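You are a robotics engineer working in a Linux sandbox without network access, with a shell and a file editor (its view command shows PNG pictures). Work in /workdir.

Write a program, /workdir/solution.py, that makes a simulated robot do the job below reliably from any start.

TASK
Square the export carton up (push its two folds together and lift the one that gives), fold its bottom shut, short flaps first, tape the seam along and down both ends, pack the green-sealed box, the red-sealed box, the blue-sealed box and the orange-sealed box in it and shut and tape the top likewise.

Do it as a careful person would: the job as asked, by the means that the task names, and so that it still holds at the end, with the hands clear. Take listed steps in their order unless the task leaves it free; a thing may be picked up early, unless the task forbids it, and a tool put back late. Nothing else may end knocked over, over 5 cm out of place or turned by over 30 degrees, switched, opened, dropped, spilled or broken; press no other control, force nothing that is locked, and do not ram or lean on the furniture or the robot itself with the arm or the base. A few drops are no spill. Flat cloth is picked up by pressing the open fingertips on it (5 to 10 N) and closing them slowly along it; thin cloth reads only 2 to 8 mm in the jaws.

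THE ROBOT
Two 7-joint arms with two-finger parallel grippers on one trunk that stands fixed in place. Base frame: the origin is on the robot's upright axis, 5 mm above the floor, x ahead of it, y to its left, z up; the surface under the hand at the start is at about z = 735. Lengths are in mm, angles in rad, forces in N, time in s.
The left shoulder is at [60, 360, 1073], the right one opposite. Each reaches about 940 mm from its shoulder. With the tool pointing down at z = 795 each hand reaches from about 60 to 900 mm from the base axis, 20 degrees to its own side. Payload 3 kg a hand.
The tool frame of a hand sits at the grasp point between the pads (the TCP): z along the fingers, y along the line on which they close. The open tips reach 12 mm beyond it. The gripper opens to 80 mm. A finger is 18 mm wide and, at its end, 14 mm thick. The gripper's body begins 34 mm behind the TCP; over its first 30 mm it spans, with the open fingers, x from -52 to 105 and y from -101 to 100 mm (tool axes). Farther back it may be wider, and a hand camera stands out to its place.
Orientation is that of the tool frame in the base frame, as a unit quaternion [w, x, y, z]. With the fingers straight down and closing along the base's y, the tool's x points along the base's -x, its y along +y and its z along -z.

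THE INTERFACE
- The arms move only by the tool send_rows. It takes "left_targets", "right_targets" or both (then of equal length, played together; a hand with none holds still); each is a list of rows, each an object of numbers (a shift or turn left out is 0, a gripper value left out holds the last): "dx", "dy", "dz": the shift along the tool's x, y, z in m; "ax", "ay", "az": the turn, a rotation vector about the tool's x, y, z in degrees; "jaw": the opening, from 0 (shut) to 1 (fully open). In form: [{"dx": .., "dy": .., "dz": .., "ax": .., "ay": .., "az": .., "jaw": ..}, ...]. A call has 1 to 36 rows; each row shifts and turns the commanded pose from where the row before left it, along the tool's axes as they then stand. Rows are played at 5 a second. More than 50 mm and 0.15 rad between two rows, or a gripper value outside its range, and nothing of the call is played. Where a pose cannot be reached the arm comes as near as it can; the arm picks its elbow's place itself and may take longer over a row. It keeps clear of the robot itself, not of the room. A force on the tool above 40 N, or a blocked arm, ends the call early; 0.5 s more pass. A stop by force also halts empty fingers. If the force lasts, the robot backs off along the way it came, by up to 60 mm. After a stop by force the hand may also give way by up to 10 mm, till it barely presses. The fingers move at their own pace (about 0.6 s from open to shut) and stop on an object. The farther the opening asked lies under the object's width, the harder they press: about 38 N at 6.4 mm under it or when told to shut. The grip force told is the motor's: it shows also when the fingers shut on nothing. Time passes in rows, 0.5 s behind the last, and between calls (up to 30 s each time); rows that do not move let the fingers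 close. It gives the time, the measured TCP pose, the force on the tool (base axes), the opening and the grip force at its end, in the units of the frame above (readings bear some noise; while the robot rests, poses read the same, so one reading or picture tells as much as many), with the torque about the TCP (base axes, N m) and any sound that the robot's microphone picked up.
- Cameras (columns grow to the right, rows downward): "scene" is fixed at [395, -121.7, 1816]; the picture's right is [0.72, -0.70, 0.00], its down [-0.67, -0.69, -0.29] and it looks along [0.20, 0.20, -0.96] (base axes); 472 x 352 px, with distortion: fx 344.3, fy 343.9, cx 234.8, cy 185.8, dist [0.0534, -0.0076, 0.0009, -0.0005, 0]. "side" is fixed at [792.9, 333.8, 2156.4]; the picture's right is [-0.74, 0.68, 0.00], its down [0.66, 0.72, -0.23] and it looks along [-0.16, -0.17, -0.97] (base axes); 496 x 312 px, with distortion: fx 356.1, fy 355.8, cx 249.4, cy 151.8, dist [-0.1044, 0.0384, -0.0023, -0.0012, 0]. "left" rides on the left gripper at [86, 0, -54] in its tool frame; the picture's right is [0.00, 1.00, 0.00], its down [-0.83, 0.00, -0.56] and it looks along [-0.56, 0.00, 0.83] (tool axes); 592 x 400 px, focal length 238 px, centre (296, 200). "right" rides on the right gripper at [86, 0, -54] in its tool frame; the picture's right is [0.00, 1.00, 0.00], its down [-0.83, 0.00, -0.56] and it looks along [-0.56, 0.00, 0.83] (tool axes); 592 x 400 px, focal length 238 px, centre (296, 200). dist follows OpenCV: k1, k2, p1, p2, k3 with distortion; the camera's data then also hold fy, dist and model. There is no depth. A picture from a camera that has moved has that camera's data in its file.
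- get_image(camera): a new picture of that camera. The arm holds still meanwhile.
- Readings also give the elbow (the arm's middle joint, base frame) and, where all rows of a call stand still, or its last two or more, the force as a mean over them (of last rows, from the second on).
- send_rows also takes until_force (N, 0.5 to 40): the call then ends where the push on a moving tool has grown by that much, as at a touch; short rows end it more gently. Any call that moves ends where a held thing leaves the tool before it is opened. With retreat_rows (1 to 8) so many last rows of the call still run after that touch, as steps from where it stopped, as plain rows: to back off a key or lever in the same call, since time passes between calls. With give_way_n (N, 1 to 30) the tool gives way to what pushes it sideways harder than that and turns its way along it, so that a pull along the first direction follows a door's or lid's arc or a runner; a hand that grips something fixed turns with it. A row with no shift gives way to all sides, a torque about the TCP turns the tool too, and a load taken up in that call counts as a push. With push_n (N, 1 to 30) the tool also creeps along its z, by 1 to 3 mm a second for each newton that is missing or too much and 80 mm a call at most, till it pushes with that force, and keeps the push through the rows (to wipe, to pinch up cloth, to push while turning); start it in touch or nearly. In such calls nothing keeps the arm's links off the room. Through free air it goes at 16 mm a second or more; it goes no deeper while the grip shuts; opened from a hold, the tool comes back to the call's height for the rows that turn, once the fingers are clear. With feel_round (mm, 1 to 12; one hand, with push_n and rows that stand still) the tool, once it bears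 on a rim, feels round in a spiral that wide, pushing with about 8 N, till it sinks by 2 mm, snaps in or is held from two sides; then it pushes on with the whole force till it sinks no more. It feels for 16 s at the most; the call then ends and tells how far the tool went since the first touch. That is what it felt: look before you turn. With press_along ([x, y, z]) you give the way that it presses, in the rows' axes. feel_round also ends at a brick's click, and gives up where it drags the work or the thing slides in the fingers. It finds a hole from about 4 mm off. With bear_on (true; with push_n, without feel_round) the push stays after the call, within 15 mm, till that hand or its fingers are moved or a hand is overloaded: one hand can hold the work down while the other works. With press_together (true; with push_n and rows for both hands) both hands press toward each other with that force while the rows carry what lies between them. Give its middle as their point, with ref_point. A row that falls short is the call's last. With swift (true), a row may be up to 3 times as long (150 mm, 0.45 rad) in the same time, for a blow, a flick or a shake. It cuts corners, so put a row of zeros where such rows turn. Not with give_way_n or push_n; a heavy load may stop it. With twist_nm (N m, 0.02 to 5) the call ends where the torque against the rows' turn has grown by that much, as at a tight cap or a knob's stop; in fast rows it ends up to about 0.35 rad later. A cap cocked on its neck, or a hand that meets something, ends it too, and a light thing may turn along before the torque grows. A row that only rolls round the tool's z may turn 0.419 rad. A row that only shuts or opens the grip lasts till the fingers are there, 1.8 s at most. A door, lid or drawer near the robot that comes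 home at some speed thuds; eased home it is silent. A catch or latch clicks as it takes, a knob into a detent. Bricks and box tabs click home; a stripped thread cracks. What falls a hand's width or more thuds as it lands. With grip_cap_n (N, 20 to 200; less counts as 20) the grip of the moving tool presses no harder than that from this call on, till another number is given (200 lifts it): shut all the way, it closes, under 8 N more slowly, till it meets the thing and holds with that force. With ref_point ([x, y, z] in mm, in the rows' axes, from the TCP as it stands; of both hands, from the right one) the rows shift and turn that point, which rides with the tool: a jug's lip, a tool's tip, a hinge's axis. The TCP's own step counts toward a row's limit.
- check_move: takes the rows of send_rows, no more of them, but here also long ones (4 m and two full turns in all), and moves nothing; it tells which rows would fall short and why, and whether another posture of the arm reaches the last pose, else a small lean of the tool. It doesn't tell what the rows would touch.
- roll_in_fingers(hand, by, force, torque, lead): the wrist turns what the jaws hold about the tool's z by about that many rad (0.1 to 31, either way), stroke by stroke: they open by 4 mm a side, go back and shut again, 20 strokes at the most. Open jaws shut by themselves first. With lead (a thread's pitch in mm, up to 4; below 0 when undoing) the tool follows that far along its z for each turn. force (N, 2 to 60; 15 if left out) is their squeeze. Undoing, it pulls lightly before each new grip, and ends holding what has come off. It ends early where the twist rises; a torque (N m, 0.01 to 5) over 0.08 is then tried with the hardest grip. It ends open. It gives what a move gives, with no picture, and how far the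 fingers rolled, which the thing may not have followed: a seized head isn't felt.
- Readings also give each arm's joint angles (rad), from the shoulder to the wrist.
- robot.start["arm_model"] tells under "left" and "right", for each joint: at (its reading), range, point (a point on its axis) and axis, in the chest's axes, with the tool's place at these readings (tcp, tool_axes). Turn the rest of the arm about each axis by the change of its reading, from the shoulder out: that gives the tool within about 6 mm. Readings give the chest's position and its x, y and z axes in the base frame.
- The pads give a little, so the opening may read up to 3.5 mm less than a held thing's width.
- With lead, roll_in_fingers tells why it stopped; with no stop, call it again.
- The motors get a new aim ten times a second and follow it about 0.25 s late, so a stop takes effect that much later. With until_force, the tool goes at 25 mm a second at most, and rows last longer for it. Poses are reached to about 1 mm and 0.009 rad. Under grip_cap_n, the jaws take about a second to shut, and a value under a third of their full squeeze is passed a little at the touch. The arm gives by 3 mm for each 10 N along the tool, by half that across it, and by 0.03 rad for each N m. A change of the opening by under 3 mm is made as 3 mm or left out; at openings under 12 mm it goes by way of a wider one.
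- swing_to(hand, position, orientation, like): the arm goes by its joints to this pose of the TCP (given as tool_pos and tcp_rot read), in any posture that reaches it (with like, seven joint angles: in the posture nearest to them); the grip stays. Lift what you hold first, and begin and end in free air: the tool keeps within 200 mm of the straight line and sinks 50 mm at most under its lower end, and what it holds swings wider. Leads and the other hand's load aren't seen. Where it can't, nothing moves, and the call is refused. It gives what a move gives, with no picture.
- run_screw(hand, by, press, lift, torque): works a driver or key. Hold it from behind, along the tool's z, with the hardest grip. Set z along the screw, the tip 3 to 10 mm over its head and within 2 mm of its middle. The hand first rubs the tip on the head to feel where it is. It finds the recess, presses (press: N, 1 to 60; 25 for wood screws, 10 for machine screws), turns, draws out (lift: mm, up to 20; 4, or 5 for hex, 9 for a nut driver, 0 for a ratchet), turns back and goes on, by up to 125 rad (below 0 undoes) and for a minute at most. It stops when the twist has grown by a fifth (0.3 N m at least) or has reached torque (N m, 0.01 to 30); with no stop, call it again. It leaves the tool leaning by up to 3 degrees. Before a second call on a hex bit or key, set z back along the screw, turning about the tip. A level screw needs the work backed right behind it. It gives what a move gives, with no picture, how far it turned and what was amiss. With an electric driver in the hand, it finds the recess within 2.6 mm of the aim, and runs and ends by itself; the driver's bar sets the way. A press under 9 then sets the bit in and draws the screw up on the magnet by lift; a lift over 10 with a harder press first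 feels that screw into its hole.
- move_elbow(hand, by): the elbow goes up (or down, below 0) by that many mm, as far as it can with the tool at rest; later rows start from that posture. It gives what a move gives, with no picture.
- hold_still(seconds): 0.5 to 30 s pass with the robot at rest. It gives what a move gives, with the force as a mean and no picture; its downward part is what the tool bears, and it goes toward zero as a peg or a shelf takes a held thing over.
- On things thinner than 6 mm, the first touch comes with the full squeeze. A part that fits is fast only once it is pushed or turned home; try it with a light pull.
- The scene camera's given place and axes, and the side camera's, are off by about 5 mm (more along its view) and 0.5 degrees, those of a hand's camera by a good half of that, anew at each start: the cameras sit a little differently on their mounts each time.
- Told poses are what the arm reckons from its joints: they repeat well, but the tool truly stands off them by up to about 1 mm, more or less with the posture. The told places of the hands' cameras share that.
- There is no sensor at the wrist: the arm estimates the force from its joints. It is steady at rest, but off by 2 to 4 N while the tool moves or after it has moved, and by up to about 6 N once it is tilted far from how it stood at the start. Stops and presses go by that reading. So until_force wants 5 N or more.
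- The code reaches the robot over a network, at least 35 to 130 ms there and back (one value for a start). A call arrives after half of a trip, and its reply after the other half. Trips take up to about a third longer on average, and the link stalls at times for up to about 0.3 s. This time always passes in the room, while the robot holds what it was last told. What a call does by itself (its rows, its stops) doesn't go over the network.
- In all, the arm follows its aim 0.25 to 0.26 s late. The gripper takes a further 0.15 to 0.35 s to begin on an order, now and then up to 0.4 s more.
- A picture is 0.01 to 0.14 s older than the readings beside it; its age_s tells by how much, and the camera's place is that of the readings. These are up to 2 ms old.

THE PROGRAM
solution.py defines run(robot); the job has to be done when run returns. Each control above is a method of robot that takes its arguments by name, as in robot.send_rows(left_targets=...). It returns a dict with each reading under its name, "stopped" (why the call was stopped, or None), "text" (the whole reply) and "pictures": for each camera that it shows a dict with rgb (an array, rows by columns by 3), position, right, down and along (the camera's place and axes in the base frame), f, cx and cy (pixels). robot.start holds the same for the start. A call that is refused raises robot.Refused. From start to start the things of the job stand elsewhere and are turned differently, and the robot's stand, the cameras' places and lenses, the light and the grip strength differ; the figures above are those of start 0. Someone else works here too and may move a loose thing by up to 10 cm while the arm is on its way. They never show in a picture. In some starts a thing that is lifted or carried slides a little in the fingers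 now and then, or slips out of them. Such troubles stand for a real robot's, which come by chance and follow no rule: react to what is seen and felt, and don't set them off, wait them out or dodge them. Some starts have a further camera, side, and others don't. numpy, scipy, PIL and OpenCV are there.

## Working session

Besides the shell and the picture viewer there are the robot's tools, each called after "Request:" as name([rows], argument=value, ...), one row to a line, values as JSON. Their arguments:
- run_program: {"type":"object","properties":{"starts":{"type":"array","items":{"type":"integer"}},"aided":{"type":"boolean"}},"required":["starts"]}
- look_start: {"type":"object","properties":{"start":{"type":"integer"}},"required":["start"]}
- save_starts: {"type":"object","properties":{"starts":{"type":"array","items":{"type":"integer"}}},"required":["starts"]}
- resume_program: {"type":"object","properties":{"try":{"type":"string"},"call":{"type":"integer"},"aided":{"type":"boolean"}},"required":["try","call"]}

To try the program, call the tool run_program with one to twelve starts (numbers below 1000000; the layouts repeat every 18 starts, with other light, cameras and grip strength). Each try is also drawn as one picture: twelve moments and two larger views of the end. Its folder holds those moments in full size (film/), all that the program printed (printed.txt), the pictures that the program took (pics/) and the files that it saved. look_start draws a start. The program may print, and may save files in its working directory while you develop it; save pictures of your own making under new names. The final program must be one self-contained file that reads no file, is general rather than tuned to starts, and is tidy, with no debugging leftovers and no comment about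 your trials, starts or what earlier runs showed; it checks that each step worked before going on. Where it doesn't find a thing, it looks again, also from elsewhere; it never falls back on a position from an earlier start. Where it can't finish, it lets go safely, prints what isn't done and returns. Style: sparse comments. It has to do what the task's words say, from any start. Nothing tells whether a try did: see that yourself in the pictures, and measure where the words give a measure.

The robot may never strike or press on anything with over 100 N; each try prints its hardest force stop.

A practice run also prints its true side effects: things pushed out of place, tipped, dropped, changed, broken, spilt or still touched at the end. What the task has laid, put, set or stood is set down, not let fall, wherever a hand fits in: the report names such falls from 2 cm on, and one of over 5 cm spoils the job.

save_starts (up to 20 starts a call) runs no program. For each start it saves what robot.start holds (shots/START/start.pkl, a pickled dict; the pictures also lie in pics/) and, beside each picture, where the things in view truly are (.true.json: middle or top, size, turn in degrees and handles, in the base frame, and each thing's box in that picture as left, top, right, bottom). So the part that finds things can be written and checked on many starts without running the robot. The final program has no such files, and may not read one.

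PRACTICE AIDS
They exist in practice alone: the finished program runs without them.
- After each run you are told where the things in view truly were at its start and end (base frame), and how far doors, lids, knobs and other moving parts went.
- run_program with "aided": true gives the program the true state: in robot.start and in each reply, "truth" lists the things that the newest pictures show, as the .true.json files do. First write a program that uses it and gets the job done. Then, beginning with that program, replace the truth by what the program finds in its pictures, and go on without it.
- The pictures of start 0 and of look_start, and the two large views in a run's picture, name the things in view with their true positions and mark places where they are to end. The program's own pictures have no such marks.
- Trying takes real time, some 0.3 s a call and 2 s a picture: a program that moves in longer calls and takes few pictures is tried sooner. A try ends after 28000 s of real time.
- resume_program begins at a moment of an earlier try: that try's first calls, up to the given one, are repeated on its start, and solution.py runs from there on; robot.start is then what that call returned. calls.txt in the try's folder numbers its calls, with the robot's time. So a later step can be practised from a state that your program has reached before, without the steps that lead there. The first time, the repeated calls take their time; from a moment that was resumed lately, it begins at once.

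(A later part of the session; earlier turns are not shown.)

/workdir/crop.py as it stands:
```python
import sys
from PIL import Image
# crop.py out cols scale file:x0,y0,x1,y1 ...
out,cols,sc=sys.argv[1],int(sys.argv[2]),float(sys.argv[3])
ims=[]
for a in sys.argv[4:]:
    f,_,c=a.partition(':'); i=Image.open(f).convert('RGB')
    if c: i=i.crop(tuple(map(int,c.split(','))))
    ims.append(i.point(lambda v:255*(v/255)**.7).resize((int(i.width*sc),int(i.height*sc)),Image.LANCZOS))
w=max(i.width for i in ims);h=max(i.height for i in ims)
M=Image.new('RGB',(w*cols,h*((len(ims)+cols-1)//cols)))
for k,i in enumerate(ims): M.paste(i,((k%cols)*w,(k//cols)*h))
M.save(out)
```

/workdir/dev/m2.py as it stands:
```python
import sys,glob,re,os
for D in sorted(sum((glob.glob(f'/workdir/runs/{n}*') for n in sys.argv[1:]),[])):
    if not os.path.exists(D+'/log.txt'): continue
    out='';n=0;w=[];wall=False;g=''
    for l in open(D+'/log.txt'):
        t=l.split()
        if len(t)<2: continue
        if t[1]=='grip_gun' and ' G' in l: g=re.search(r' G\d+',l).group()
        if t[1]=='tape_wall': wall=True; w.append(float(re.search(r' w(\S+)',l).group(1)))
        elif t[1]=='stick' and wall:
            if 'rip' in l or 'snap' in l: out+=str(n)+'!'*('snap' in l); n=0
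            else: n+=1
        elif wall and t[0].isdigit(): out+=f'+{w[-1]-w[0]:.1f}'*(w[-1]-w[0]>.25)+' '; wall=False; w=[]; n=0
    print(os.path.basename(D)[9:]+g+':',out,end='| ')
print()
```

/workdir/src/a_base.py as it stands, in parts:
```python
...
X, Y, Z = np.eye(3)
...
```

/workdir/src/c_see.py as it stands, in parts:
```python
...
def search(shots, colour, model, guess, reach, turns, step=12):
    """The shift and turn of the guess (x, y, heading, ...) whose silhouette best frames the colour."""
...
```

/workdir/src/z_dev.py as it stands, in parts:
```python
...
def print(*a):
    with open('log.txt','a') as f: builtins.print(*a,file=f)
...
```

Request:
run_program(starts=[215,216,207], aided=true)

```text
start 215: the program ran to its end; ended at 544 s after 262 calls; force stops 0; side effects: none; picture: runs/142_start215/film.png
truly, at the start (base frame, mm): green-sealed box middle [570.0, -189.0, 811.0], turned -175.0 degrees; export carton inside top [580.0, 155.0, 822.0], turned -153.0 degrees; red-sealed box middle [573.0, -247.0, 811.0], turned -175.0 degrees; blue-sealed box middle [580.0, -305.0, 811.0], turned -175.0 degrees; orange-sealed box middle [583.0, -363.0, 811.0], turned -175.0 degrees; ribbed foam stand middle [577.0, -276.0, 761.0], turned -175.0 degrees; export carton left bottom flap middle [588.0, 205.0, 752.0], turned to 0.0 degrees (shut 90.0, open 0.0); export carton front bottom flap middle [560.0, 195.0, 746.0], turned to 0.0 degrees (shut 90.0, open 0.0); export carton left wall middle [639.0, 107.0, 752.0], turned to 2.0 degrees (shut 90.0, open 0.0); export carton back bottom flap middle [426.0, 126.0, 755.0], turned to 0.0 degrees (shut 90.0, open 0.0); export carton back wall middle [478.0, 25.0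, 755.0], turned to 178.0 degrees (shut 90.0, open 0.0); export carton right wall middle [451.0, 11.0, 748.0], turned to 2.0 degrees (shut 90.0, open 0.0); export carton left top flap middle [689.0, 9.0, 752.0], turned to 0.0 degrees (shut 90.0, open 0.0); export carton right top flap middle [502.0, -87.0, 748.0], turned to -0.0 degrees (shut 90.0, open 0.0); export carton front top flap middle [664.0, -8.0, 746.0], turned to 0.0 degrees (shut 90.0, open 0.0); export carton back top flap middle [530.0, -76.0, 755.0], turned to 0.0 degrees (shut 90.0, open 0.0)
truly, at the end (base frame, mm): export carton middle [415.0, -21.0, 895.0], turned -24.0 degrees; green-sealed box middle [570.0, -189.0, 811.0], turned -175.0 degrees; export carton inside top [446.0, 49.0, 965.0], turned -24.0 degrees; red-sealed box middle [573.0, -247.0, 811.0], turned -175.0 degrees; blue-sealed box middle [580.0, -305.0, 811.0], turned -175.0 degrees; orange-sealed box middle [583.0, -363.0, 811.0], turned -175.0 degrees; export carton front bottom flap middle [431.0, 14.0, 971.0], turned to 90.3 degrees (shut 90.0, open 0.0); export carton back bottom flap middle [463.0, 84.0, 971.0], turned to 90.2 degrees (shut 90.0, open 0.0); export carton left bottom flap middle [384.0, 76.0, 967.0], turned to 90.0 degrees (shut 90.0, open 0.0); export carton right bottom flap middle [509.0, 21.0, 967.0], turned to 90.0 degrees (shut 90.0, open 0.0); export carton back wall middle [478.0, 119.0, 895.0], turned to 90.4 degrees (shut 90.0, open 0.0); export carton left wall middle [349.0, 92.0, 895.0], turned to 89.6 degrees (shut 90.0, open 0.0); export carton right wall middle [544.0, 6.0, 895.0], turned to 89.6 degrees (shut 90.0, open 0.0); export carton front top flap middle [416.0, -20.0, 782.0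], turned to 1.4 degrees (shut 90.0, open 0.0); export carton back top flap middle [478.0, 118.0, 782.0], turned to 0.8 degrees (shut 90.0, open 0.0); export carton left top flap middle [350.0, 92.0, 786.0], turned to 1.3 degrees (shut 90.0, open 0.0)
truly, parts that move: export carton left bottom flap turns from 90 (shut) to 0 (open) degrees: 0 at the start, 0 to 139.5 on the way, 90 at the end; export carton front bottom flap turns from 90 (shut) to 0 (open) degrees: 0 at the start, -90.8 to 90.3 on the way, 90.3 at the end; export carton left wall turns from 90 (shut) to 0 (open) degrees: 2 at the start, 2 to 135 on the way, 89.6 at the end; export carton back bottom flap turns from 90 (shut) to 0 (open) degrees: 0 at the start, -91.6 to 90.3 on the way, 90.2 at the end; export carton back wall turns from 90 (shut) to 0 (open) degrees: 178 at the start, 45 to 178 on the way, 90.4 at the end; export carton right wall turns from 90 (shut) to 0 (open) degrees: 2 at the start, 2 to 89.7 on the way, 89.6 at the end; export carton left top flap turns from 90 (shut) to 0 (open) degrees: 0 at the start, 0 to 1.4 on the way, 1.3 at the end; export carton right top flap turns from 90 (shut) to 0 (open) degrees: -0 at the start, -0 to -0 on the way, -0 at the end

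start 216: the program ran to its end; ended at 1252 s after 676 calls; force stops 0; side effects: none; picture: runs/142_start216/film.png
truly, at the start (base frame, mm): green-sealed box middle [736.0, -183.0, 801.0], turned 87.0 degrees; export carton inside top [621.0, 240.0, 812.0], turned -119.0 degrees; red-sealed box middle [678.0, -178.0, 801.0], turned 87.0 degrees; blue-sealed box middle [620.0, -177.0, 801.0], turned 87.0 degrees; orange-sealed box middle [562.0, -172.0, 801.0], turned 87.0 degrees; export carton back bottom flap middle [510.0, 131.0, 744.0], turned to 0.0 degrees (shut 90.0, open 0.0); ribbed foam stand middle [649.0, -178.0, 751.0], turned 87.0 degrees; export carton back wall middle [609.0, 76.0, 744.0], turned to 178.0 degrees (shut 90.0, open 0.0); export carton front bottom flap middle [582.0, 262.0, 735.0], turned to 0.0 degrees (shut 90.0, open 0.0); export carton left bottom flap middle [600.0, 286.0, 742.0], turned to 0.0 degrees (shut 90.0, open 0.0); export carton right wall middle [595.0, 49.0, 738.0], turned to 2.0 degrees (shut 90.0, open 0.0); export carton left wall middle [696.0, 233.0, 742.0], turned to 2.0 degrees (shut 90.0, open 0.0); export carton back top flap middle [709.0, 21.0, 744.0], turned to 0.0 degrees (shut 90.0, open 0.0)
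truly, at the end (base frame, mm): export carton middle [449.0, 3.0, 885.0], turned -22.0 degrees; green-sealed box middle [736.0, -183.0, 801.0], turned 87.0 degrees; export carton inside top [478.0, 74.0, 955.0], turned -22.0 degrees; red-sealed box middle [678.0, -178.0, 801.0], turned 87.0 degrees; blue-sealed box middle [620.0, -177.0, 801.0], turned 87.0 degrees; orange-sealed box middle [562.0, -172.0, 801.0], turned 87.0 degrees; export carton back bottom flap middle [494.0, 109.0, 961.0], turned to 90.2 degrees (shut 90.0, open 0.0); export carton back wall middle [508.0, 144.0, 885.0], turned to 90.5 degrees (shut 90.0, open 0.0); export carton left bottom flap middle [415.0, 99.0, 957.0], turned to 90.0 degrees (shut 90.0, open 0.0); export carton right bottom flap middle [542.0, 48.0, 957.0], turned to 90.0 degrees (shut 90.0, open 0.0); red tape gun middle [670.0, 493.0, 763.0], turned 3.0 degrees; export carton front bottom flap middle [463.0, 38.0, 961.0], turned to 90.3 degrees (shut 90.0, open 0.0); export carton left wall middle [380.0, 114.0, 885.0], turned to 89.5 degrees (shut 90.0, open 0.0); export carton back top flap middle [508.0, 144.0, 771.0], turned to 1.0 degrees (shut 90.0, open 0.0); export carton right wall middle [577.0, 33.0, 885.0], turned to 89.5 degrees (shut 90.0, open 0.0); ribbed foam stand middle [649.0, -178.0, 751.0], turned 87.0 degrees
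truly, parts that move: export carton back bottom flap turns from 90 (shut) to 0 (open) degrees: 0 at the start, -91.2 to 90.3 on the way, 90.2 at the end; export carton back wall turns from 90 (shut) to 0 (open) degrees: 178 at the start, 45 to 178 on the way, 90.5 at the end; export carton front bottom flap turns from 90 (shut) to 0 (open) degrees: 0 at the start, -90.9 to 90.3 on the way, 90.3 at the end; export carton left bottom flap turns from 90 (shut) to 0 (open) degrees: 0 at the start, 0 to 141.3 on the way, 90 at the end; export carton right wall turns from 90 (shut) to 0 (open) degrees: 2 at the start, 2 to 89.9 on the way, 89.5 at the end; export carton left wall turns from 90 (shut) to 0 (open) degrees: 2 at the start, 2 to 135 on the way, 89.5 at the end; export carton back top flap turns from 90 (shut) to 0 (open) degrees: 0 at the start, 0 to 2.4 on the way, 1 at the end; export carton left top flap turns from 90 (shut) to 0 (open) degrees: 0 at the start, 0 to 1.4 on the way, 1.2 at the end

start 207: the program ran to its end; ended at 653 s after 336 calls; force stops 0; side effects: none; picture: runs/142_start207/film.png
truly, at the start (base frame, mm): green-sealed box middle [757.0, -89.0, 812.0], turned -164.0 degrees; export carton inside top [470.0, 300.0, 824.0], turned -124.0 degrees; red-sealed box middle [770.0, -145.0, 812.0], turned -164.0 degrees; blue-sealed box middle [788.0, -200.0, 812.0], turned -164.0 degrees; orange-sealed box middle [802.0, -257.0, 812.0], turned -164.0 degrees; export carton left top flap middle [636.0, 225.0, 753.0], turned to 0.0 degrees (shut 90.0, open 0.0); export carton left wall middle [545.0, 286.0, 753.0], turned to 2.0 degrees (shut 90.0, open 0.0); export carton front top flap middle [622.0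, 198.0, 747.0], turned to 0.0 degrees (shut 90.0, open 0.0); export carton left bottom flap middle [453.0, 347.0, 753.0], turned to 0.0 degrees (shut 90.0, open 0.0); ribbed foam stand middle [780.0, -172.0, 762.0], turned -164.0 degrees; export carton back top flap middle [539.0, 73.0, 756.0], turned to 0.0 degrees (shut 90.0, open 0.0); export carton back wall middle [444.0, 137.0, 756.0], turned to 178.0 degrees (shut 90.0, open 0.0); export carton front bottom flap middle [433.0, 324.0, 747.0], turned to 0.0 degrees (shut 90.0, open 0.0)
truly, at the end (base frame, mm): export carton middle [449.0, 0.0, 897.0], turned -22.0 degrees; green-sealed box middle [757.0, -89.0, 812.0], turned -164.0 degrees; export carton inside top [477.0, 72.0, 966.0], turned -22.0 degrees; red-sealed box middle [770.0, -145.0, 812.0], turned -164.0 degrees; blue-sealed box middle [788.0, -200.0, 812.0], turned -164.0 degrees; orange-sealed box middle [802.0, -257.0, 812.0], turned -164.0 degrees; export carton back bottom flap middle [494.0, 107.0, 972.0], turned to 90.2 degrees (shut 90.0, open 0.0); export carton front bottom flap middle [463.0, 36.0, 972.0], turned to 90.3 degrees (shut 90.0, open 0.0); export carton right bottom flap middle [542.0, 46.0, 968.0], turned to 90.0 degrees (shut 90.0, open 0.0); export carton left bottom flap middle [414.0, 96.0, 968.0], turned to 90.0 degrees (shut 90.0, open 0.0); export carton back wall middle [508.0, 142.0, 897.0], turned to 91.0 degrees (shut 90.0, open 0.0); export carton right wall middle [578.0, 32.0, 897.0], turned to 89.0 degrees (shut 90.0, open 0.0); export carton left wall middle [379.0, 111.0, 897.0], turned to 89.0 degrees (shut 90.0, open 0.0); export carton back top flap middle [508.0, 141.0, 783.0], turned to 1.0 degrees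 (shut 90.0, open 0.0); export carton front top flap middle [449.0, 1.0, 783.0], turned to 1.2 degrees (shut 90.0, open 0.0); export carton left top flap middle [380.0, 111.0, 787.0], turned to 1.3 degrees (shut 90.0, open 0.0)
truly, parts that move: export carton left top flap turns from 90 (shut) to 0 (open) degrees: 0 at the start, 0 to 1.4 on the way, 1.3 at the end; export carton left wall turns from 90 (shut) to 0 (open) degrees: 2 at the start, 2 to 135 on the way, 89 at the end; export carton front top flap turns from 90 (shut) to 0 (open) degrees: 0 at the start, 0 to 4.1 on the way, 1.2 at the end; export carton left bottom flap turns from 90 (shut) to 0 (open) degrees: 0 at the start, 0 to 140.6 on the way, 90 at the end; export carton back top flap turns from 90 (shut) to 0 (open) degrees: 0 at the start, 0 to 1.6 on the way, 1 at the end; export carton back wall turns from 90 (shut) to 0 (open) degrees: 178 at the start, 45 to 178 on the way, 91 at the end; export carton front bottom flap turns from 90 (shut) to 0 (open) degrees: 0 at the start, -90.8 to 90.3 on the way, 90.3 at the end; export carton back bottom flap turns from 90 (shut) to 0 (open) degrees: 0 at the start, -92.1 to 90.3 on the way, 90.2 at the end
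```

```bash
cd /workdir && n=$(ls -d runs/* | tail -1 | cut -c6-8); python3 dev/m2.py $n; grep -h "Trying\|FAILED\|DONE\|# tint" runs/${n}_*/log.txt | cut -c1-130; grep -B24 -A3 "cut_tape.*snap" runs/${n}_start215/log.txt | sed 's/ c\[[^]]*\] yaw[-0-9]* //' | cut -c1-120
```

```text
207 G30: 700+0.6 111!+0.3 111 111+0.3 | 215 G21: 111 131+1.0 | 216 G20: 111 22!+0.8 111 21!+1.2 111 41!+1.2 112 70!+2.4 112 41!+1.2 111 43!+1.2 | 
Trying to tape the bottom: the tape tore
# tint [63 64 63 61 58 57]
# tint [50 54 53 56 57 66]
# tint [69 61 66 61 59 6 -1 1]
# tint [20 19 20 21 21 7 0 1]
DONE t 652.8
# tint [61 62 61 59 59 56]
# tint [47 52 52 56 59 62]
# tint [72 70 70 70 69 23 0 0]
# tint [17 19 16 17 18 5 0 1]
DONE t 543.8
Trying to tape the bottom: the tape tore
Trying to tape the bottom: the tape tore
Trying to tape the bottom: the tape tore
Trying to tape the bottom: the tape tore
Trying to tape the bottom: the tape tore
Trying to tape the bottom: the tape tore
FAILED tape the bottom
  213 stick l F[-1 5 6] w22.1 T0.11 in[0 0 -9] gun[76 0 10] st58  heard: rip
  214 stick l F[-2 6 5] w22.1 T0.17 in[0 0 -9] gun[93 -1 11] st55  heard: rip
  215 lay_tape l F[0 4 -2] w22.1 G20 T-0.43 in[-1 0 -9] gun[131 6 -7] st48 
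  216 tape_wall l F[-2 5 -2] w22.1 T-0.59 in[0 0 -8] gun[130 16 -12] st40 
  217 tape_wall l F[-2 4 -2] w22.1 T-0.54 in[0 0 -9] gun[128 15 -12] st40 
  218 tape_wall l F[-1 4 -3] w22.1 T-0.52 in[0 -1 -9] gun[127 15 -12] st40 
  219 tape_wall l F[-1 4 -2] w22.1 T-0.51 in[0 0 -9] gun[126 15 -12] st40 
  220 tape_wall l F[-1 4 -2] w22.1 T-0.46 in[-1 -1 -9] gun[125 15 -11] st41 
  221 tape_wall l F[0 3 -2] w22.1 T-0.43 in[-1 -1 -8] gun[124 16 -12] st41 
  222 tape_wall l F[1 3 -2] w22.1 T-0.60 in[-1 -1 -9] gun[123 16 -12] st41 
  223 tape_wall l F[2 2 -2] w22.1 T-0.81 in[0 -1 -9] gun[123 16 -13] st41 
  224 tape_wall l F[2 3 -2] w22.1 T-0.87 in[0 -1 -9] gun[123 15 -15] st42 
  225 stick l F[2 3 -2] w22.1 T-0.83 in[0 -1 -9] gun[123 15 -15] st42 
  226 stick l F[-2 4 -2] w22.4 T-0.48 in[1 -2 -8] gun[129 16 -15] st42  heard: rip
  227 tape_wall l F[0 4 -2] w22.4 T-0.57 in[0 -2 -9] gun[123 16 -15] st42 
  228 stick l F[-1 4 -1] w22.4 T-0.54 in[0 -2 -8] gun[122 16 -35] st42 
  229 stick l F[-1 5 -3] w22.4 T-0.50 in[0 -2 -8] gun[129 16 -35] st42 
  230 stick l F[-1 4 -3] w22.8 T-0.36 in[1 -2 -9] gun[128 16 -36] st43 
  231 stick l F[-1 5 -4] w22.8 T-0.42 in[1 -2 -8] gun[127 16 -37] st43  heard: rip
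  232 tape_wall l F[2 3 -4] w22.8 T-0.63 in[1 -2 -8] gun[123 17 -38] st44 
  233 stick l F[1 3 -3] w22.8 T-0.82 in[1 -3 -8] gun[123 16 -58] st43 
  234 stick l F[-1 5 -3] w23.1 T-0.49 in[1 -3 -8] gun[130 16 -58] st44  heard: rip
  235 tape_wall l F[-1 4 -2] w23.1 T-0.45 in[2 -3 -8] gun[122 16 -59] st44 
  236 cut_tape l F[-1 4 -2] w23.1 T-0.42 in[1 -3 -8] gun[125 4 -55] st53 
  237 cut_tape l F[8 1 5] w23.8 T-0.98 in[2 -4 -8] gun[133 1 -52] st69  heard: snap
  238 draw_gun_off l F[-1 5 -2] w23.1 T-0.37 in[1 -3 -8] gun[128 121 -7] st66 
  239 draw_gun_off l F[0 4 -3] w22.1 T-0.21 in[1 -1 -9] gun[103 130 51] st90 
  240 put_gun_back swing l F[0 -1 -5] w22.1 in[1 0 -9] 
```

```bash
cd /workdir && F='s/ c\[\([^]]*\)\] yaw\([-0-9]*\) / c[\1]\2/; s/ l F\[[^]]*\]//'; grep -B13 -m3 "snap" runs/142_start216/log.txt | sed "$F" | cut -c1-110 | sed -n '1,14p;22,44p'; echo 207; grep -B14 -A4 -m1 "heard: rip" runs/142_start207/log.txt | sed "$F" | cut -c1-110;  grep -B9 -m1 "snap" runs/142_start207/log.txt | sed "$F" | cut -c1-110; grep -B7 -m1 "stick.*snap" runs/132_start124/log.txt | sed "$F"| cut -c1-110
```

```text
  217 tape_wall w21.8 T-0.36 c[1 -5 1]1 in[2 0 -7] gun[129 14 -12] st41 
  218 tape_wall w21.8 T-0.33 c[1 -5 1]1 in[2 -1 -7] gun[129 15 -12] st41 
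  219 tape_wall w21.8 T-0.32 c[1 -5 1]1 in[2 -1 -7] gun[127 15 -12] st41 
  220 tape_wall w21.8 T-0.38 c[1 -5 1]1 in[2 0 -7] gun[125 15 -12] st41 
  221 tape_wall w21.8 T-0.44 c[1 -5 1]1 in[2 0 -7] gun[125 14 -12] st41 
  222 tape_wall w21.8 T-0.59 c[1 -5 1]1 in[2 0 -7] gun[124 15 -12] st41 
  223 tape_wall w22.2 T-0.77 c[1 -5 1]1 in[2 0 -8] gun[123 14 -12] st41 
  224 stick w22.2 T-0.75 c[1 -5 1]1 in[2 0 -7] gun[123 14 -12] st41 
  225 stick w22.2 T-0.40 c[1 -5 1]1 in[3 -1 -7] gun[130 15 -14] st42 
  226 stick w22.6 T-0.39 c[1 -5 1]1 in[3 -2 -7] gun[130 15 -15] st43  heard: rip
  227 tape_wall w22.6 T-0.36 c[1 -5 1]1 in[4 -2 -7] gun[125 15 -17] st43 
  228 stick w22.6 T-0.45 c[1 -5 1]1 in[3 -3 -7] gun[125 15 -37] st43 
  229 stick w22.6 T-0.38 c[1 -5 1]1 in[3 -2 -7] gun[131 15 -36] st43 
  230 stick w23.0 T-0.32 c[1 -5 1]1 in[3 -2 -7] gun[129 15 -38] st43  heard: snap
  310 tape_wall w22.2 T-0.69 c[1 0 1]2 in[3 -1 -9] gun[124 15 -14] st43 
  311 tape_wall w22.2 T-0.77 c[1 0 1]2 in[3 -2 -9] gun[125 16 -16] st43 
  312 stick w22.2 T-0.74 c[1 0 1]2 in[3 -2 -9] gun[125 16 -16] st43 
  313 stick w23.0 T-0.45 c[1 0 1]2 in[3 -3 -8] gun[131 16 -17] st44 
  314 stick w23.0 T-0.33 c[1 0 1]2 in[4 -3 -8] gun[129 17 -17] st44  heard: rip
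  315 tape_wall w23.0 T-0.37 c[1 0 1]2 in[3 -3 -9] gun[125 16 -19] st45 
  316 stick w23.0 T-0.40 c[1 0 1]2 in[3 -3 -8] gun[123 16 -37] st44 
  317 stick w23.0 T-0.41 c[1 0 1]2 in[3 -3 -8] gun[131 17 -39] st45  heard: snap
--
  389 tape_wall w21.8 T-0.37 c[1 0 1]0 in[1 0 -9] gun[129 16 -11] st41 
  390 tape_wall w21.8 T-0.26 c[1 0 1]0 in[1 0 -9] gun[127 15 -11] st40 
  391 tape_wall w21.8 T-0.27 c[1 0 1]0 in[1 -1 -9] gun[126 16 -11] st41 
  392 tape_wall w21.8 T-0.30 c[1 0 1]0 in[1 -1 -9] gun[125 15 -12] st41 
  393 tape_wall w21.8 T-0.34 c[1 0 1]0 in[2 -1 -9] gun[125 16 -13] st41 
  394 tape_wall w22.2 T-0.62 c[1 0 1]0 in[2 0 -9] gun[124 15 -12] st41 
  395 stick w22.2 T-0.62 c[1 0 1]0 in[1 0 -9] gun[124 15 -12] st41 
  396 stick w22.2 T-0.30 c[1 0 1]0 in[2 -1 -9] gun[132 15 -14] st42 
  397 stick w22.6 T-0.47 c[1 0 1]0 in[2 -2 -9] gun[129 16 -15] st42 
  398 stick w22.6 T-0.35 c[1 0 1]0 in[3 -2 -9] gun[129 16 -16] st43 
  399 stick w23.0 T-0.36 c[1 0 1]0 in[2 -3 -9] gun[131 16 -19] st44  heard: rip
  400 tape_wall w23.0 T-0.42 c[1 0 1]0 in[3 -3 -9] gun[124 16 -19] st44 
  401 stick w23.0 T-0.38 c[1 0 1]0 in[3 -2 -9] gun[122 16 -37] st43 
  402 stick w23.0 T-0.34 c[1 0 1]0 in[3 -3 -9] gun[131 16 -38] st44  heard: snap
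207
  167 lay_tape swing w22.0 G30 T-0.21 c[0 -4 1]0 in[2 0 0] gun[-136 122 65] st90 
  169 lay_tape w22.0 G30 T-0.18 c[0 -4 1]0 in[1 0 0] gun[-130 -5 -49] st95 
  170 tape_wall w22.0 T-0.23 c[0 -4 1]0 in[2 0 0] gun[-124 -6 -49] st95 
  171 tape_wall w22.0 T-0.29 c[0 -4 1]0 in[1 0 0] gun[-123 -5 -48] st95 
  172 tape_wall w22.0 T-0.27 c[0 -4 1]0 in[1 0 0] gun[-122 -5 -49] st95 
  173 tape_wall w22.0 T-0.17 c[0 -4 1]0 in[1 1 0] gun[-122 -5 -49] st94 
  174 tape_wall w22.0 T0.25 c[0 -4 1]0 in[1 0 0] gun[-121 -5 -49] st94 
  175 stick w22.0 T0.24 c[0 -4 1]0 in[1 0 0] gun[-122 -5 -49] st94 
  176 stick w22.0 T-0.28 c[0 -4 1]0 in[1 0 0] gun[-124 -4 -48] st95 
  177 stick w22.0 T-0.14 c[0 -4 1]0 in[2 0 0] gun[-121 -4 -49] st95 
  178 stick w22.0 T-0.28 c[0 -4 1]0 in[1 0 -1] gun[-121 -5 -49] st95 
  179 stick w22.0 T-0.03 c[0 -4 1]1 in[1 0 0] gun[-122 -4 -51] st94 
  180 stick w22.0 T-0.07 c[0 -4 1]1 in[2 1 0] gun[-121 -4 -51] st94 
  181 stick w22.3 T-0.06 c[0 -4 1]1 in[2 1 1] gun[-121 -4 -52] st93 
  182 stick w22.6 T-0.07 c[0 -4 1]1 in[3 1 0] gun[-121 -5 -53] st92  heard: rip
  183 tape_wall w22.6 T0.73 c[0 -4 1]1 in[3 2 1] gun[-122 -4 -55] st90 
  184 stick w22.6 T0.84 c[0 -4 1]1 in[3 1 1] gun[-120 -4 -31] st91  heard: rip
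  185 tape_wall w22.6 T0.83 c[0 -4 1]1 in[3 2 0] gun[-122 -4 -32] st90 
  186 stick w22.6 T0.71 c[0 -4 1]1 in[2 1 0] gun[-120 -4 -10] st91  heard: rip
  213 tape_wall w22.0 T-0.58 c[0 -4 1]1 in[3 0 1] gun[121 12 -9] st41 
  214 tape_wall w22.0 T-0.95 c[0 -4 1]1 in[3 0 1] gun[121 13 -9] st41 
  215 stick w22.0 T-0.92 c[0 -4 1]1 in[3 0 1] gun[121 13 -9] st41 
  216 stick w22.3 T-0.44 c[0 -4 1]1 in[4 -1 1] gun[127 12 -12] st42  heard: rip
  217 tape_wall w22.3 T-0.59 c[0 -4 1]1 in[4 -1 0] gun[122 12 -11] st42 
  218 stick w22.3 T-0.55 c[0 -4 1]1 in[4 -1 1] gun[122 12 -31] st42 
  219 stick w22.3 T-0.38 c[0 -4 1]1 in[4 -1 1] gun[127 13 -32] st42  heard: rip
  220 tape_wall w22.3 T-0.64 c[0 -4 1]1 in[4 -2 0] gun[122 12 -31] st42 
  221 stick w22.3 T-0.52 c[0 -4 1]1 in[4 -1 1] gun[122 12 -51] st42 
  222 stick w22.3 T-0.33 c[0 -4 1]1 in[4 -1 1] gun[127 12 -51] st42  heard: snap
  490 stick w22.1 T-0.07 c[-1 -1 0]0 in[2 -2 -2] gun[129 12 -13] st42 
  491 stick w22.4 T-0.18 c[-1 -1 0]0 in[3 -2 -2] gun[131 12 -15] st42  heard: rip
  492 tape_wall w22.4 T-0.19 c[-1 -1 0]0 in[2 -2 -2] gun[125 12 -14] st42 
  493 stick w22.4 T-0.14 c[-1 -1 0]0 in[2 -1 -2] gun[124 12 -34] st42 
  494 stick w22.4 T-0.17 c[-1 -1 0]0 in[2 -1 -2] gun[130 13 -33] st42 
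  495 stick w22.4 T-0.21 c[-1 -1 0]0 in[2 -1 -2] gun[130 12 -34] st42 
  496 stick w22.4 T-0.21 c[-1 -1 0]0 in[2 -1 -3] gun[130 12 -32] st42 
  497 stick w22.4 T-0.09 c[-1 -1 0]0 in[3 -1 -3] gun[131 12 -34] st42  heard: rip, snap
```

```bash
cd /workdir && cat > dev/m3.py <<'EOF'
import sys,glob,re,os,collections
first=collections.defaultdict(list); far=collections.defaultdict(collections.Counter); Z=collections.defaultdict(list)
for D in sorted(glob.glob('/workdir/runs/*')):
    if int(os.path.basename(D)[:3])<int(sys.argv[1]) or not os.path.exists(D+'/log.txt'): continue
    n=0; prev=None
    for l in open(D+'/log.txt'):
        m=re.search(r'gun\[(\S+) (\S+) (\S+)\] st(\d+)',l)
        if not m: continue
        x,y,z,st=map(int,m.groups())
        if ' stick ' in l and abs(x)>112:
            if n==0: z0=z
            if n and x>0: far[st]['snap' if 'snap' in l else 'rip' if 'rip' in l else 'none']+=1
            if 'rip' in l or n==6: Z[(x>0,z0)].append(n)
            n+=1
        else: n=0
print({k:dict(v) for k,v in sorted(far.items())})
for side in (False,True): print('far' if side else 'near',' '.join(f"{z}:{len(v)}/{sum(n>1 for n in v)}/{max(v)}" for (s,z),v in sorted(Z.items()) if s==side))
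EOF
python3 dev/m3.py 85; python3 crop.py v/a.png 2 2 runs/137_start215/film/09_*.png:190,90,340,200 $(ls runs/142_start207/pics/*left.png | awk -F/ '$4+0>185' | head -1):150,60,450,300
```

```text
{40: {'rip': 48, 'none': 3}, 41: {'none': 15, 'rip': 155}, 42: {'rip': 65, 'none': 39, 'snap': 3}, 43: {'rip': 23, 'none': 24, 'snap': 2}, 44: {'rip': 10, 'none': 6, 'snap': 3}, 45: {'snap': 2, 'none': 2}, 46: {'rip': 1}, 53: {'none': 2, 'snap': 1}, 54: {'none': 1, 'rip': 1}, 55: {'none': 4}, 56: {'none': 2}, 57: {'none': 1}}
near -57:1/0/1 -56:18/0/1 -55:35/0/1 -54:37/1/2 -53:21/0/1 -52:7/0/1 -51:3/1/6 -50:2/0/1 -49:2/2/7 -48:1/1/6 -34:2/0/1 -33:5/0/1 -32:15/0/1 -31:27/0/1 -30:50/1/2 -29:18/0/1 -28:7/0/1 -27:3/0/1 -26:1/1/2 -14:1/0/1 -13:6/0/1 -12:13/0/1 -11:49/0/1 -10:35/2/2 -9:16/1/2 -8:5/0/1 -7:2/0/1 -6:1/0/1
far -59:1/1/2 -58:2/1/3 -57:1/0/1 -56:2/0/1 -55:13/7/4 -54:31/4/3 -53:27/4/3 -52:24/3/2 -51:8/1/3 -50:4/1/2 -40:1/1/3 -39:1/0/1 -36:4/2/3 -35:5/1/3 -34:24/3/4 -33:38/3/2 -32:33/5/2 -31:9/1/2 -30:4/1/3 -29:1/1/2 -16:2/2/2 -15:1/0/1 -14:8/0/1 -13:30/2/7 -12:35/5/4 -11:16/3/4 -10:10/2/3 -9:3/2/3Traceback (most recent call last):
  File "/workdir/crop.py", line 7, in <module>
    f,_,c=a.partition(':'); i=Image.open(f).convert('RGB')
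                              ~~~~~~~~~~^^^
    fp = builtins.open(filename, "rb")
FileNotFoundError: [Errno 2] No such file or directory: 'runs/137_start215/film/09_*.png'
```

View /workdir/v/a.png

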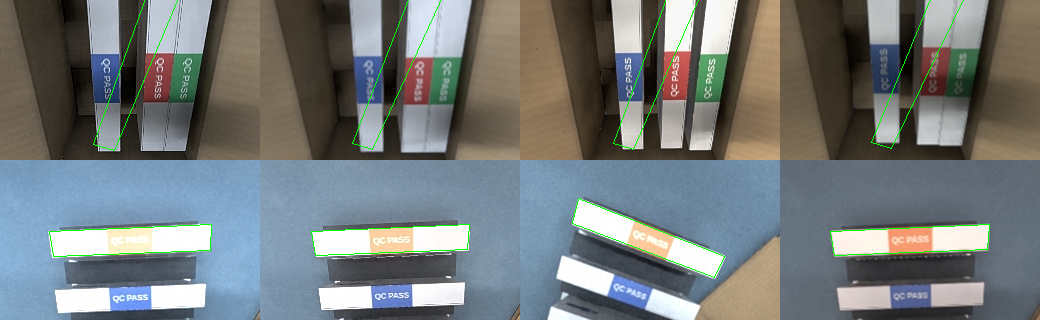

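```bash
cd /workdir && wc -l src/*.py && sed -n 395,640p src/g_job.py
```

```text
   87 src/a_base.py
  205 src/b_move.py
  166 src/c_see.py
  147 src/d_find.py
  123 src/e_poses.py
  177 src/f_room.py
  773 src/g_job.py
    9 src/h_run.py
  145 src/z_dev.py
 1832 total
            self.move(left=[high, above["left"], beside["left"]], step=15)
            self.move(left=rising["left"], step=5)
        self.set_folds(50, 80)
        self.move(**both(lambda side: [on_long_flap(rim, side, fold) for fold in (70, 90)]), step=5)
        self.hands.wait(25)
        self.move(**both(lambda side: [on_long_flap(rim, side, fold) for fold in (60, 30)]), step=10)
        self.check_flaps("long flaps")

    # taping

    def roller(self, x, z, steep, y=0):
        return rolling(vec(x, y, self.rim + BOARD + z), steep, on_gun(*self.gun_slide))

    def gun_aloft(self):
        return Site(self.gun[0] - 60, self.gun[1] - 90, 30, self.table).pose(raised(on_gun(), 280))

    def hover_over_gun(self, droop=0, height=100):
        pose = Site(*self.gun, self.table).pose(raised(on_gun(droop), height))
        joints, spare = self.hands.models["left"].posture(pose, GUN_WRIST)
        self.hands.swing("left", pose, GUN_WRIST if spare > 0 and abs(joints[2]) < 1.25 else None)

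    def see_gun_slide(self):
        """How far the gun has drooped and slid in the fingers."""
        place, turn = self.hands.pose("left")
        *slide, match = find_gun_slide(self.shots("left")[0], lambda p: place + (p - GUN_GRIP) @ on_gun()[1] @ turn.T)
        return vec(*slide) if match > 0.6 else vec(50, 0)

    def reach_for_gun(self):
        self.close_in(self.over_gun, self.see_gun)
        self.hover_over_gun()

    def grip_gun(self, lie=FACE_UP):
        hands, rest, hold = self.hands, Site(*self.gun, self.table), on_fallen_gun(lie)
        hands.move(rest, left=raised(hold, 55) + (50,), step=20)
        hands.move(rest, left=hold, step=10)
        self.gun_taken, self.roller_place = True, None
        require(abs(hands.grip("left", 200) - 22) < 3, "the gun's handle is not in the fingers")
        self.gun_seat = self.see_gun_slide()
        hands.move(rest, left=raised(hold, 100), step=15)

    def take_gun(self):
        self.close_in(self.hover_over_gun, self.see_gun)
        self.gun_home = self.gun_home if self.tries else self.gun
        self.grip_gun()
        self.check_gun()

    def check_gun(self):
        self.gun_slide = self.see_gun_slide() - self.gun_seat
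        require(abs(self.gun_slide).max() < 15, "the gun slid too far in the fingers")

    def put_gun_back(self):
        hands, home = self.hands, Site(*self.gun_home, self.table)
        self.gun = self.gun_home
        if np.linalg.norm(home.local(hands.aim["left"][0])) > 180:
            hands.swing("left", self.gun_aloft())
        self.hover_over_gun(np.clip(self.see_gun_slide()[0] - 15, 0, 20))
        hands.move(home, left=raised(on_gun(), -1), step=5, until_force=20)
        hands.release("left", 50)
        hands.move(home, left=raised(on_gun(), 100) + (80,), step=20)
        require(self.see_gun() < 50, "the gun did not stay where it was put")
        self.gun_taken = False
        hands.swing("left", self.gun_aloft())

    def see_fallen_gun(self):
        """How the gun lies, and whether that is sure. If it is not found, the next look goes elsewhere."""
        for _ in range(3):
            point, shots = vec(*self.gun[:2], self.table + 170), []
            for aside in min(70, self.room.within(self.room.wall, point) - 170) - vec(0, 140):
                self.view_from_above("left", point + aside * Y)
                shots += self.shots("left")
                shots[-1].leave_out(carton_model(self.lie, self.table)(self.carton))
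            lie, self.gun, likeness = find_fallen_gun(shots, self.gun, self.table)
            if likeness < 0.25:
                self.gun = self.site.world(rot(Z, next(self.bearings)) @ X * 260) * FLAT
            elif likeness > 0.65 or np.linalg.norm((self.gun - point)[:2]) < 60:
                return lie, likeness > 0.55
        raise Trouble("the tape gun is not in view")

    def drag_gun(self, lie, shift):
        """Press the fingertips on the roll and draw it along; a gun on edge topples that way."""
        hands, top = self.hands, Site(*self.gun).world(fallen(GUN_ROLL, lie)) * FLAT + 55 * Z
        start = self.bench.pose(poking(self.room, hands.models["left"], [top + 70 * Z, top, top + shift]))
        hands.travel(Site(), self.table + 340, left=raised(start, 60))
        hands.move(left=start, step=12)
        require(self.feel_down("left", 85), "the fingertips did not meet the gun")
        pressing = hands.aim["left"][0] - 3 * Z
        hands.move(left=[(pressing, start[1]), (pressing + shift, start[1])], step=8)
        self.gun = self.gun + shift

    def stand_gun_on_its_roll(self):
        hands, spot = self.hands, Site(*rolling_over_place(self.room, self.hands.models), self.table)
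        hands.swing("left", spot.pose(raised(gun_on_its_roll(), 220)))
        hands.move(spot, left=raised(gun_on_its_roll(), 30), step=20)
        self.feel_down("left", 35, 6)
        hands.release("left", 80)
        hands.move(left=withdrawn(hands.aim["left"], 70), step=8)
        self.gun = spot.origin * FLAT

    def recover_gun(self):
        """Bring a gun that has slipped out of the fingers back to its place, face up."""
        self.inspect()
        self.park_right()
        self.room.blocks[:-1] = [(self.site, (-110, -80, 0), (110, 80, self.rim + 50))]
        for _ in range(10):
            lie, sure = self.see_fallen_gun()
            if sure and lie == FACE_UP and np.linalg.norm((self.gun - self.gun_home) * vec(1, 1, 2)) < 30:
                self.gun_taken = False
                return
            may_stay = sure and np.linalg.norm(self.gun - self.gun_tried) > 30
            shift = gun_shift(self.room, self.hands.models, self.gun, lie, 0 if may_stay else 80)
            if shift.any():
                self.drag_gun(lie, shift)
            elif lie in ON_EDGE:
                self.drag_gun(lie, rot(Z, self.gun[2]) @ Y * 90 * sin(lie[0]))
            else:
                self.gun_tried = self.gun
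                self.hover_over_gun(height=300)
                self.grip_gun(lie)
                self.hands.rise(self.table + 340, step=20)
                (self.put_gun_back if lie == FACE_UP else self.stand_gun_on_its_roll)()
        raise Trouble("the tape gun could not be laid back")

    def roll(self, *track, step=3):
        """Take the roller through places (x, z, steep) in the plane of the seam."""
        self.roller_place = track[-1]
        self.move(left=[self.roller(*place) for place in track], step=step, turn=2)

    def stick(self, place, inward):
        """Roll to the place and dab it until the tape is heard to unroll; None if it is not.

        The dabs move inward, as the gun gives in a weak grip. Tells how far they have moved.
        """
        for give, stroke in [(0, (0,))] + [(give, (-6, 6, -6)) for give in range(0, 13, 2)]:
            self.roll(*[place + (give + depth) * inward for depth in stroke], step=3 if len(stroke) == 1 else 45)
            heard, self.hands.heard = self.hands.heard, ""
            require("snap" not in heard, "the tape tore")
            if "rip" in heard:
                return give
        return None

    def tape_wall(self, start, depths, steep):
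        def twist():
            return self.hands.read("left", "torque") @ self.site.axes[:, 1]

        self.roll((start, depths[0], steep))
        end, free = np.sign(start), twist()
        for x in start - end * np.arange(1.5, 15, 1.5):
            self.roll((x, depths[0], steep))
            if end * (free - twist()) > 0.25:
                break
        for z in depths:
            give = self.stick(vec(x, z, steep), -end * X)
            require(give is not None, "the tape does not stick to the carton's end")
            x -= end * give
            self.roll((x, z, steep))

    def tape_seam(self, places, z, free):
        """Keep up the roller's push along the seam, and give the height at which it ends."""
        stuck = [True]
        for x in places:
            stuck.append(self.stick(vec(x, z, np.interp(x, (-96, -55, 96), (95, 86, 56))), vec(0, -0.4, 0)) is not None)
            require(any(stuck[-2:]), "the tape does not stick to the seam")
            z += np.clip(0.3 * (self.hands.read("left", "force")[2] - free - 7.5), -1.2, 1.2)
        return z

    def cut_tape(self):
        x, z, _ = self.roller_place
        self.roll((x + 1, z, 50))
        for inward in (3, 6, 9, 12):
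            self.roll((x - inward, z, 63))
            if "snap" in self.hands.heard:
                break

    def draw_gun_off(self):
        if self.roller_place is not None:
            (x, z, steep), self.roller_place = self.roller_place, None
            self.move(left=[self.roller(x + 7 * np.sign(x), z + up, max(steep, 63), aside)
                            for aside, up in ((0, 3), (20, 10), (120, 45))], step=12)
            self.move(left=self.roller(100, 50, 90, 130), step=15)

    def lay_tape(self):
        """Roll the tape up the near end, along the seam and down the far end, and tip the gun onto its blade there."""
        hands, places = self.hands, np.linspace(-96, 96, 12)

        def holder(x, y, z):
            return holding_down(vec(x, y, self.rim + BOARD + z), *((-90, 45) if y else (-45, 30)))

        self.close_in(lambda: self.move(right=station(-Y, self.rim)), lambda: self.see_carton("right"))
        self.move(right=holder(40, 0, 80))
        self.move(right=holder(40, 0, -9), step=8)
        self.set_folds(90, 90)
        self.take_gun()
        hands.swing("left", self.gun_aloft())
        hands.swing("left", self.site.pose(self.roller(-135, 60, 90, 125)))
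        self.check_gun()
        self.move(left=[self.roller(-135, 20, 90, 110), self.roller(-132, -20, 92, 60), self.roller(-128, -56, 95)], step=15)
        hands.heard = ""
        self.tape_wall(-124, (-56, -32, -12), 95)
        self.roll((-119, 6, 95), (-112, 13, 95), (-101, 13, 95))
        free = hands.read("left", "force")[2]
        z = self.tape_seam(places[:3], 6, free)
        self.move(right=[holder(40, 0, 40), holder(0, -62, 25)], step=15)
        self.move(right=holder(0, -62, -9), step=5)
        self.tape_seam(places[3:], z, free)
        self.roll((102, 13, 56), (114, 13, 56), (124, 5, 56), (129, -8, 48))
        self.tape_wall(129, (-12, -32, -52), 40)
        self.cut_tape()
        self.tape_laid = True
        self.draw_gun_off()

    def tape(self):
        if self.gun_taken:
            self.recover_gun()
        if not self.tape_laid:
            self.bring_to_work()
            self.reach_for_gun()
            self.lay_tape()
            self.put_gun_back()
        self.tape_laid = False
        self.check_tape()

    def check_tape(self):
        self.inspect()
        self.hands.travel(self.site, self.rim + 130, **both(lambda side: over_end(self.rim, side)))
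        shots = self.shots()
        self.stations()
        seam = grid(np.linspace(-88, 88, 6), (0,), (self.rim + BOARD,))
        require(np.max([tape_tint(shot, self.site, seam) for shot in shots], axis=0).min() > 0.15, "the seam is not taped over")
        for shot, side in zip(shots, SIDES.values()):
            end = grid((-side * (LENGTH / 2 + BOARD),), (0,), self.rim - vec(15, 38))
            require(tape_tint(shot, self.site, end).min() > 0.06, "the tape does not run down both ends")

    # turning over and packing

    def turn_over(self):
        hands = self.hands
        self.bring_to_work()
        low, high = 101 * Z, 128 * Z

        def holds(middle, roll, gap):
            return both(lambda side: squeezing(side, middle, roll, gap))

        for hand, pose in holds(high + 170 * Z, 0, 50).items():
            hands.swing(hand, self.site.pose(pose))
        self.move(**holds(high + 60 * Z, 0, 20), step=20)
        self.move(**holds(high, 0, 15), step=20)
```

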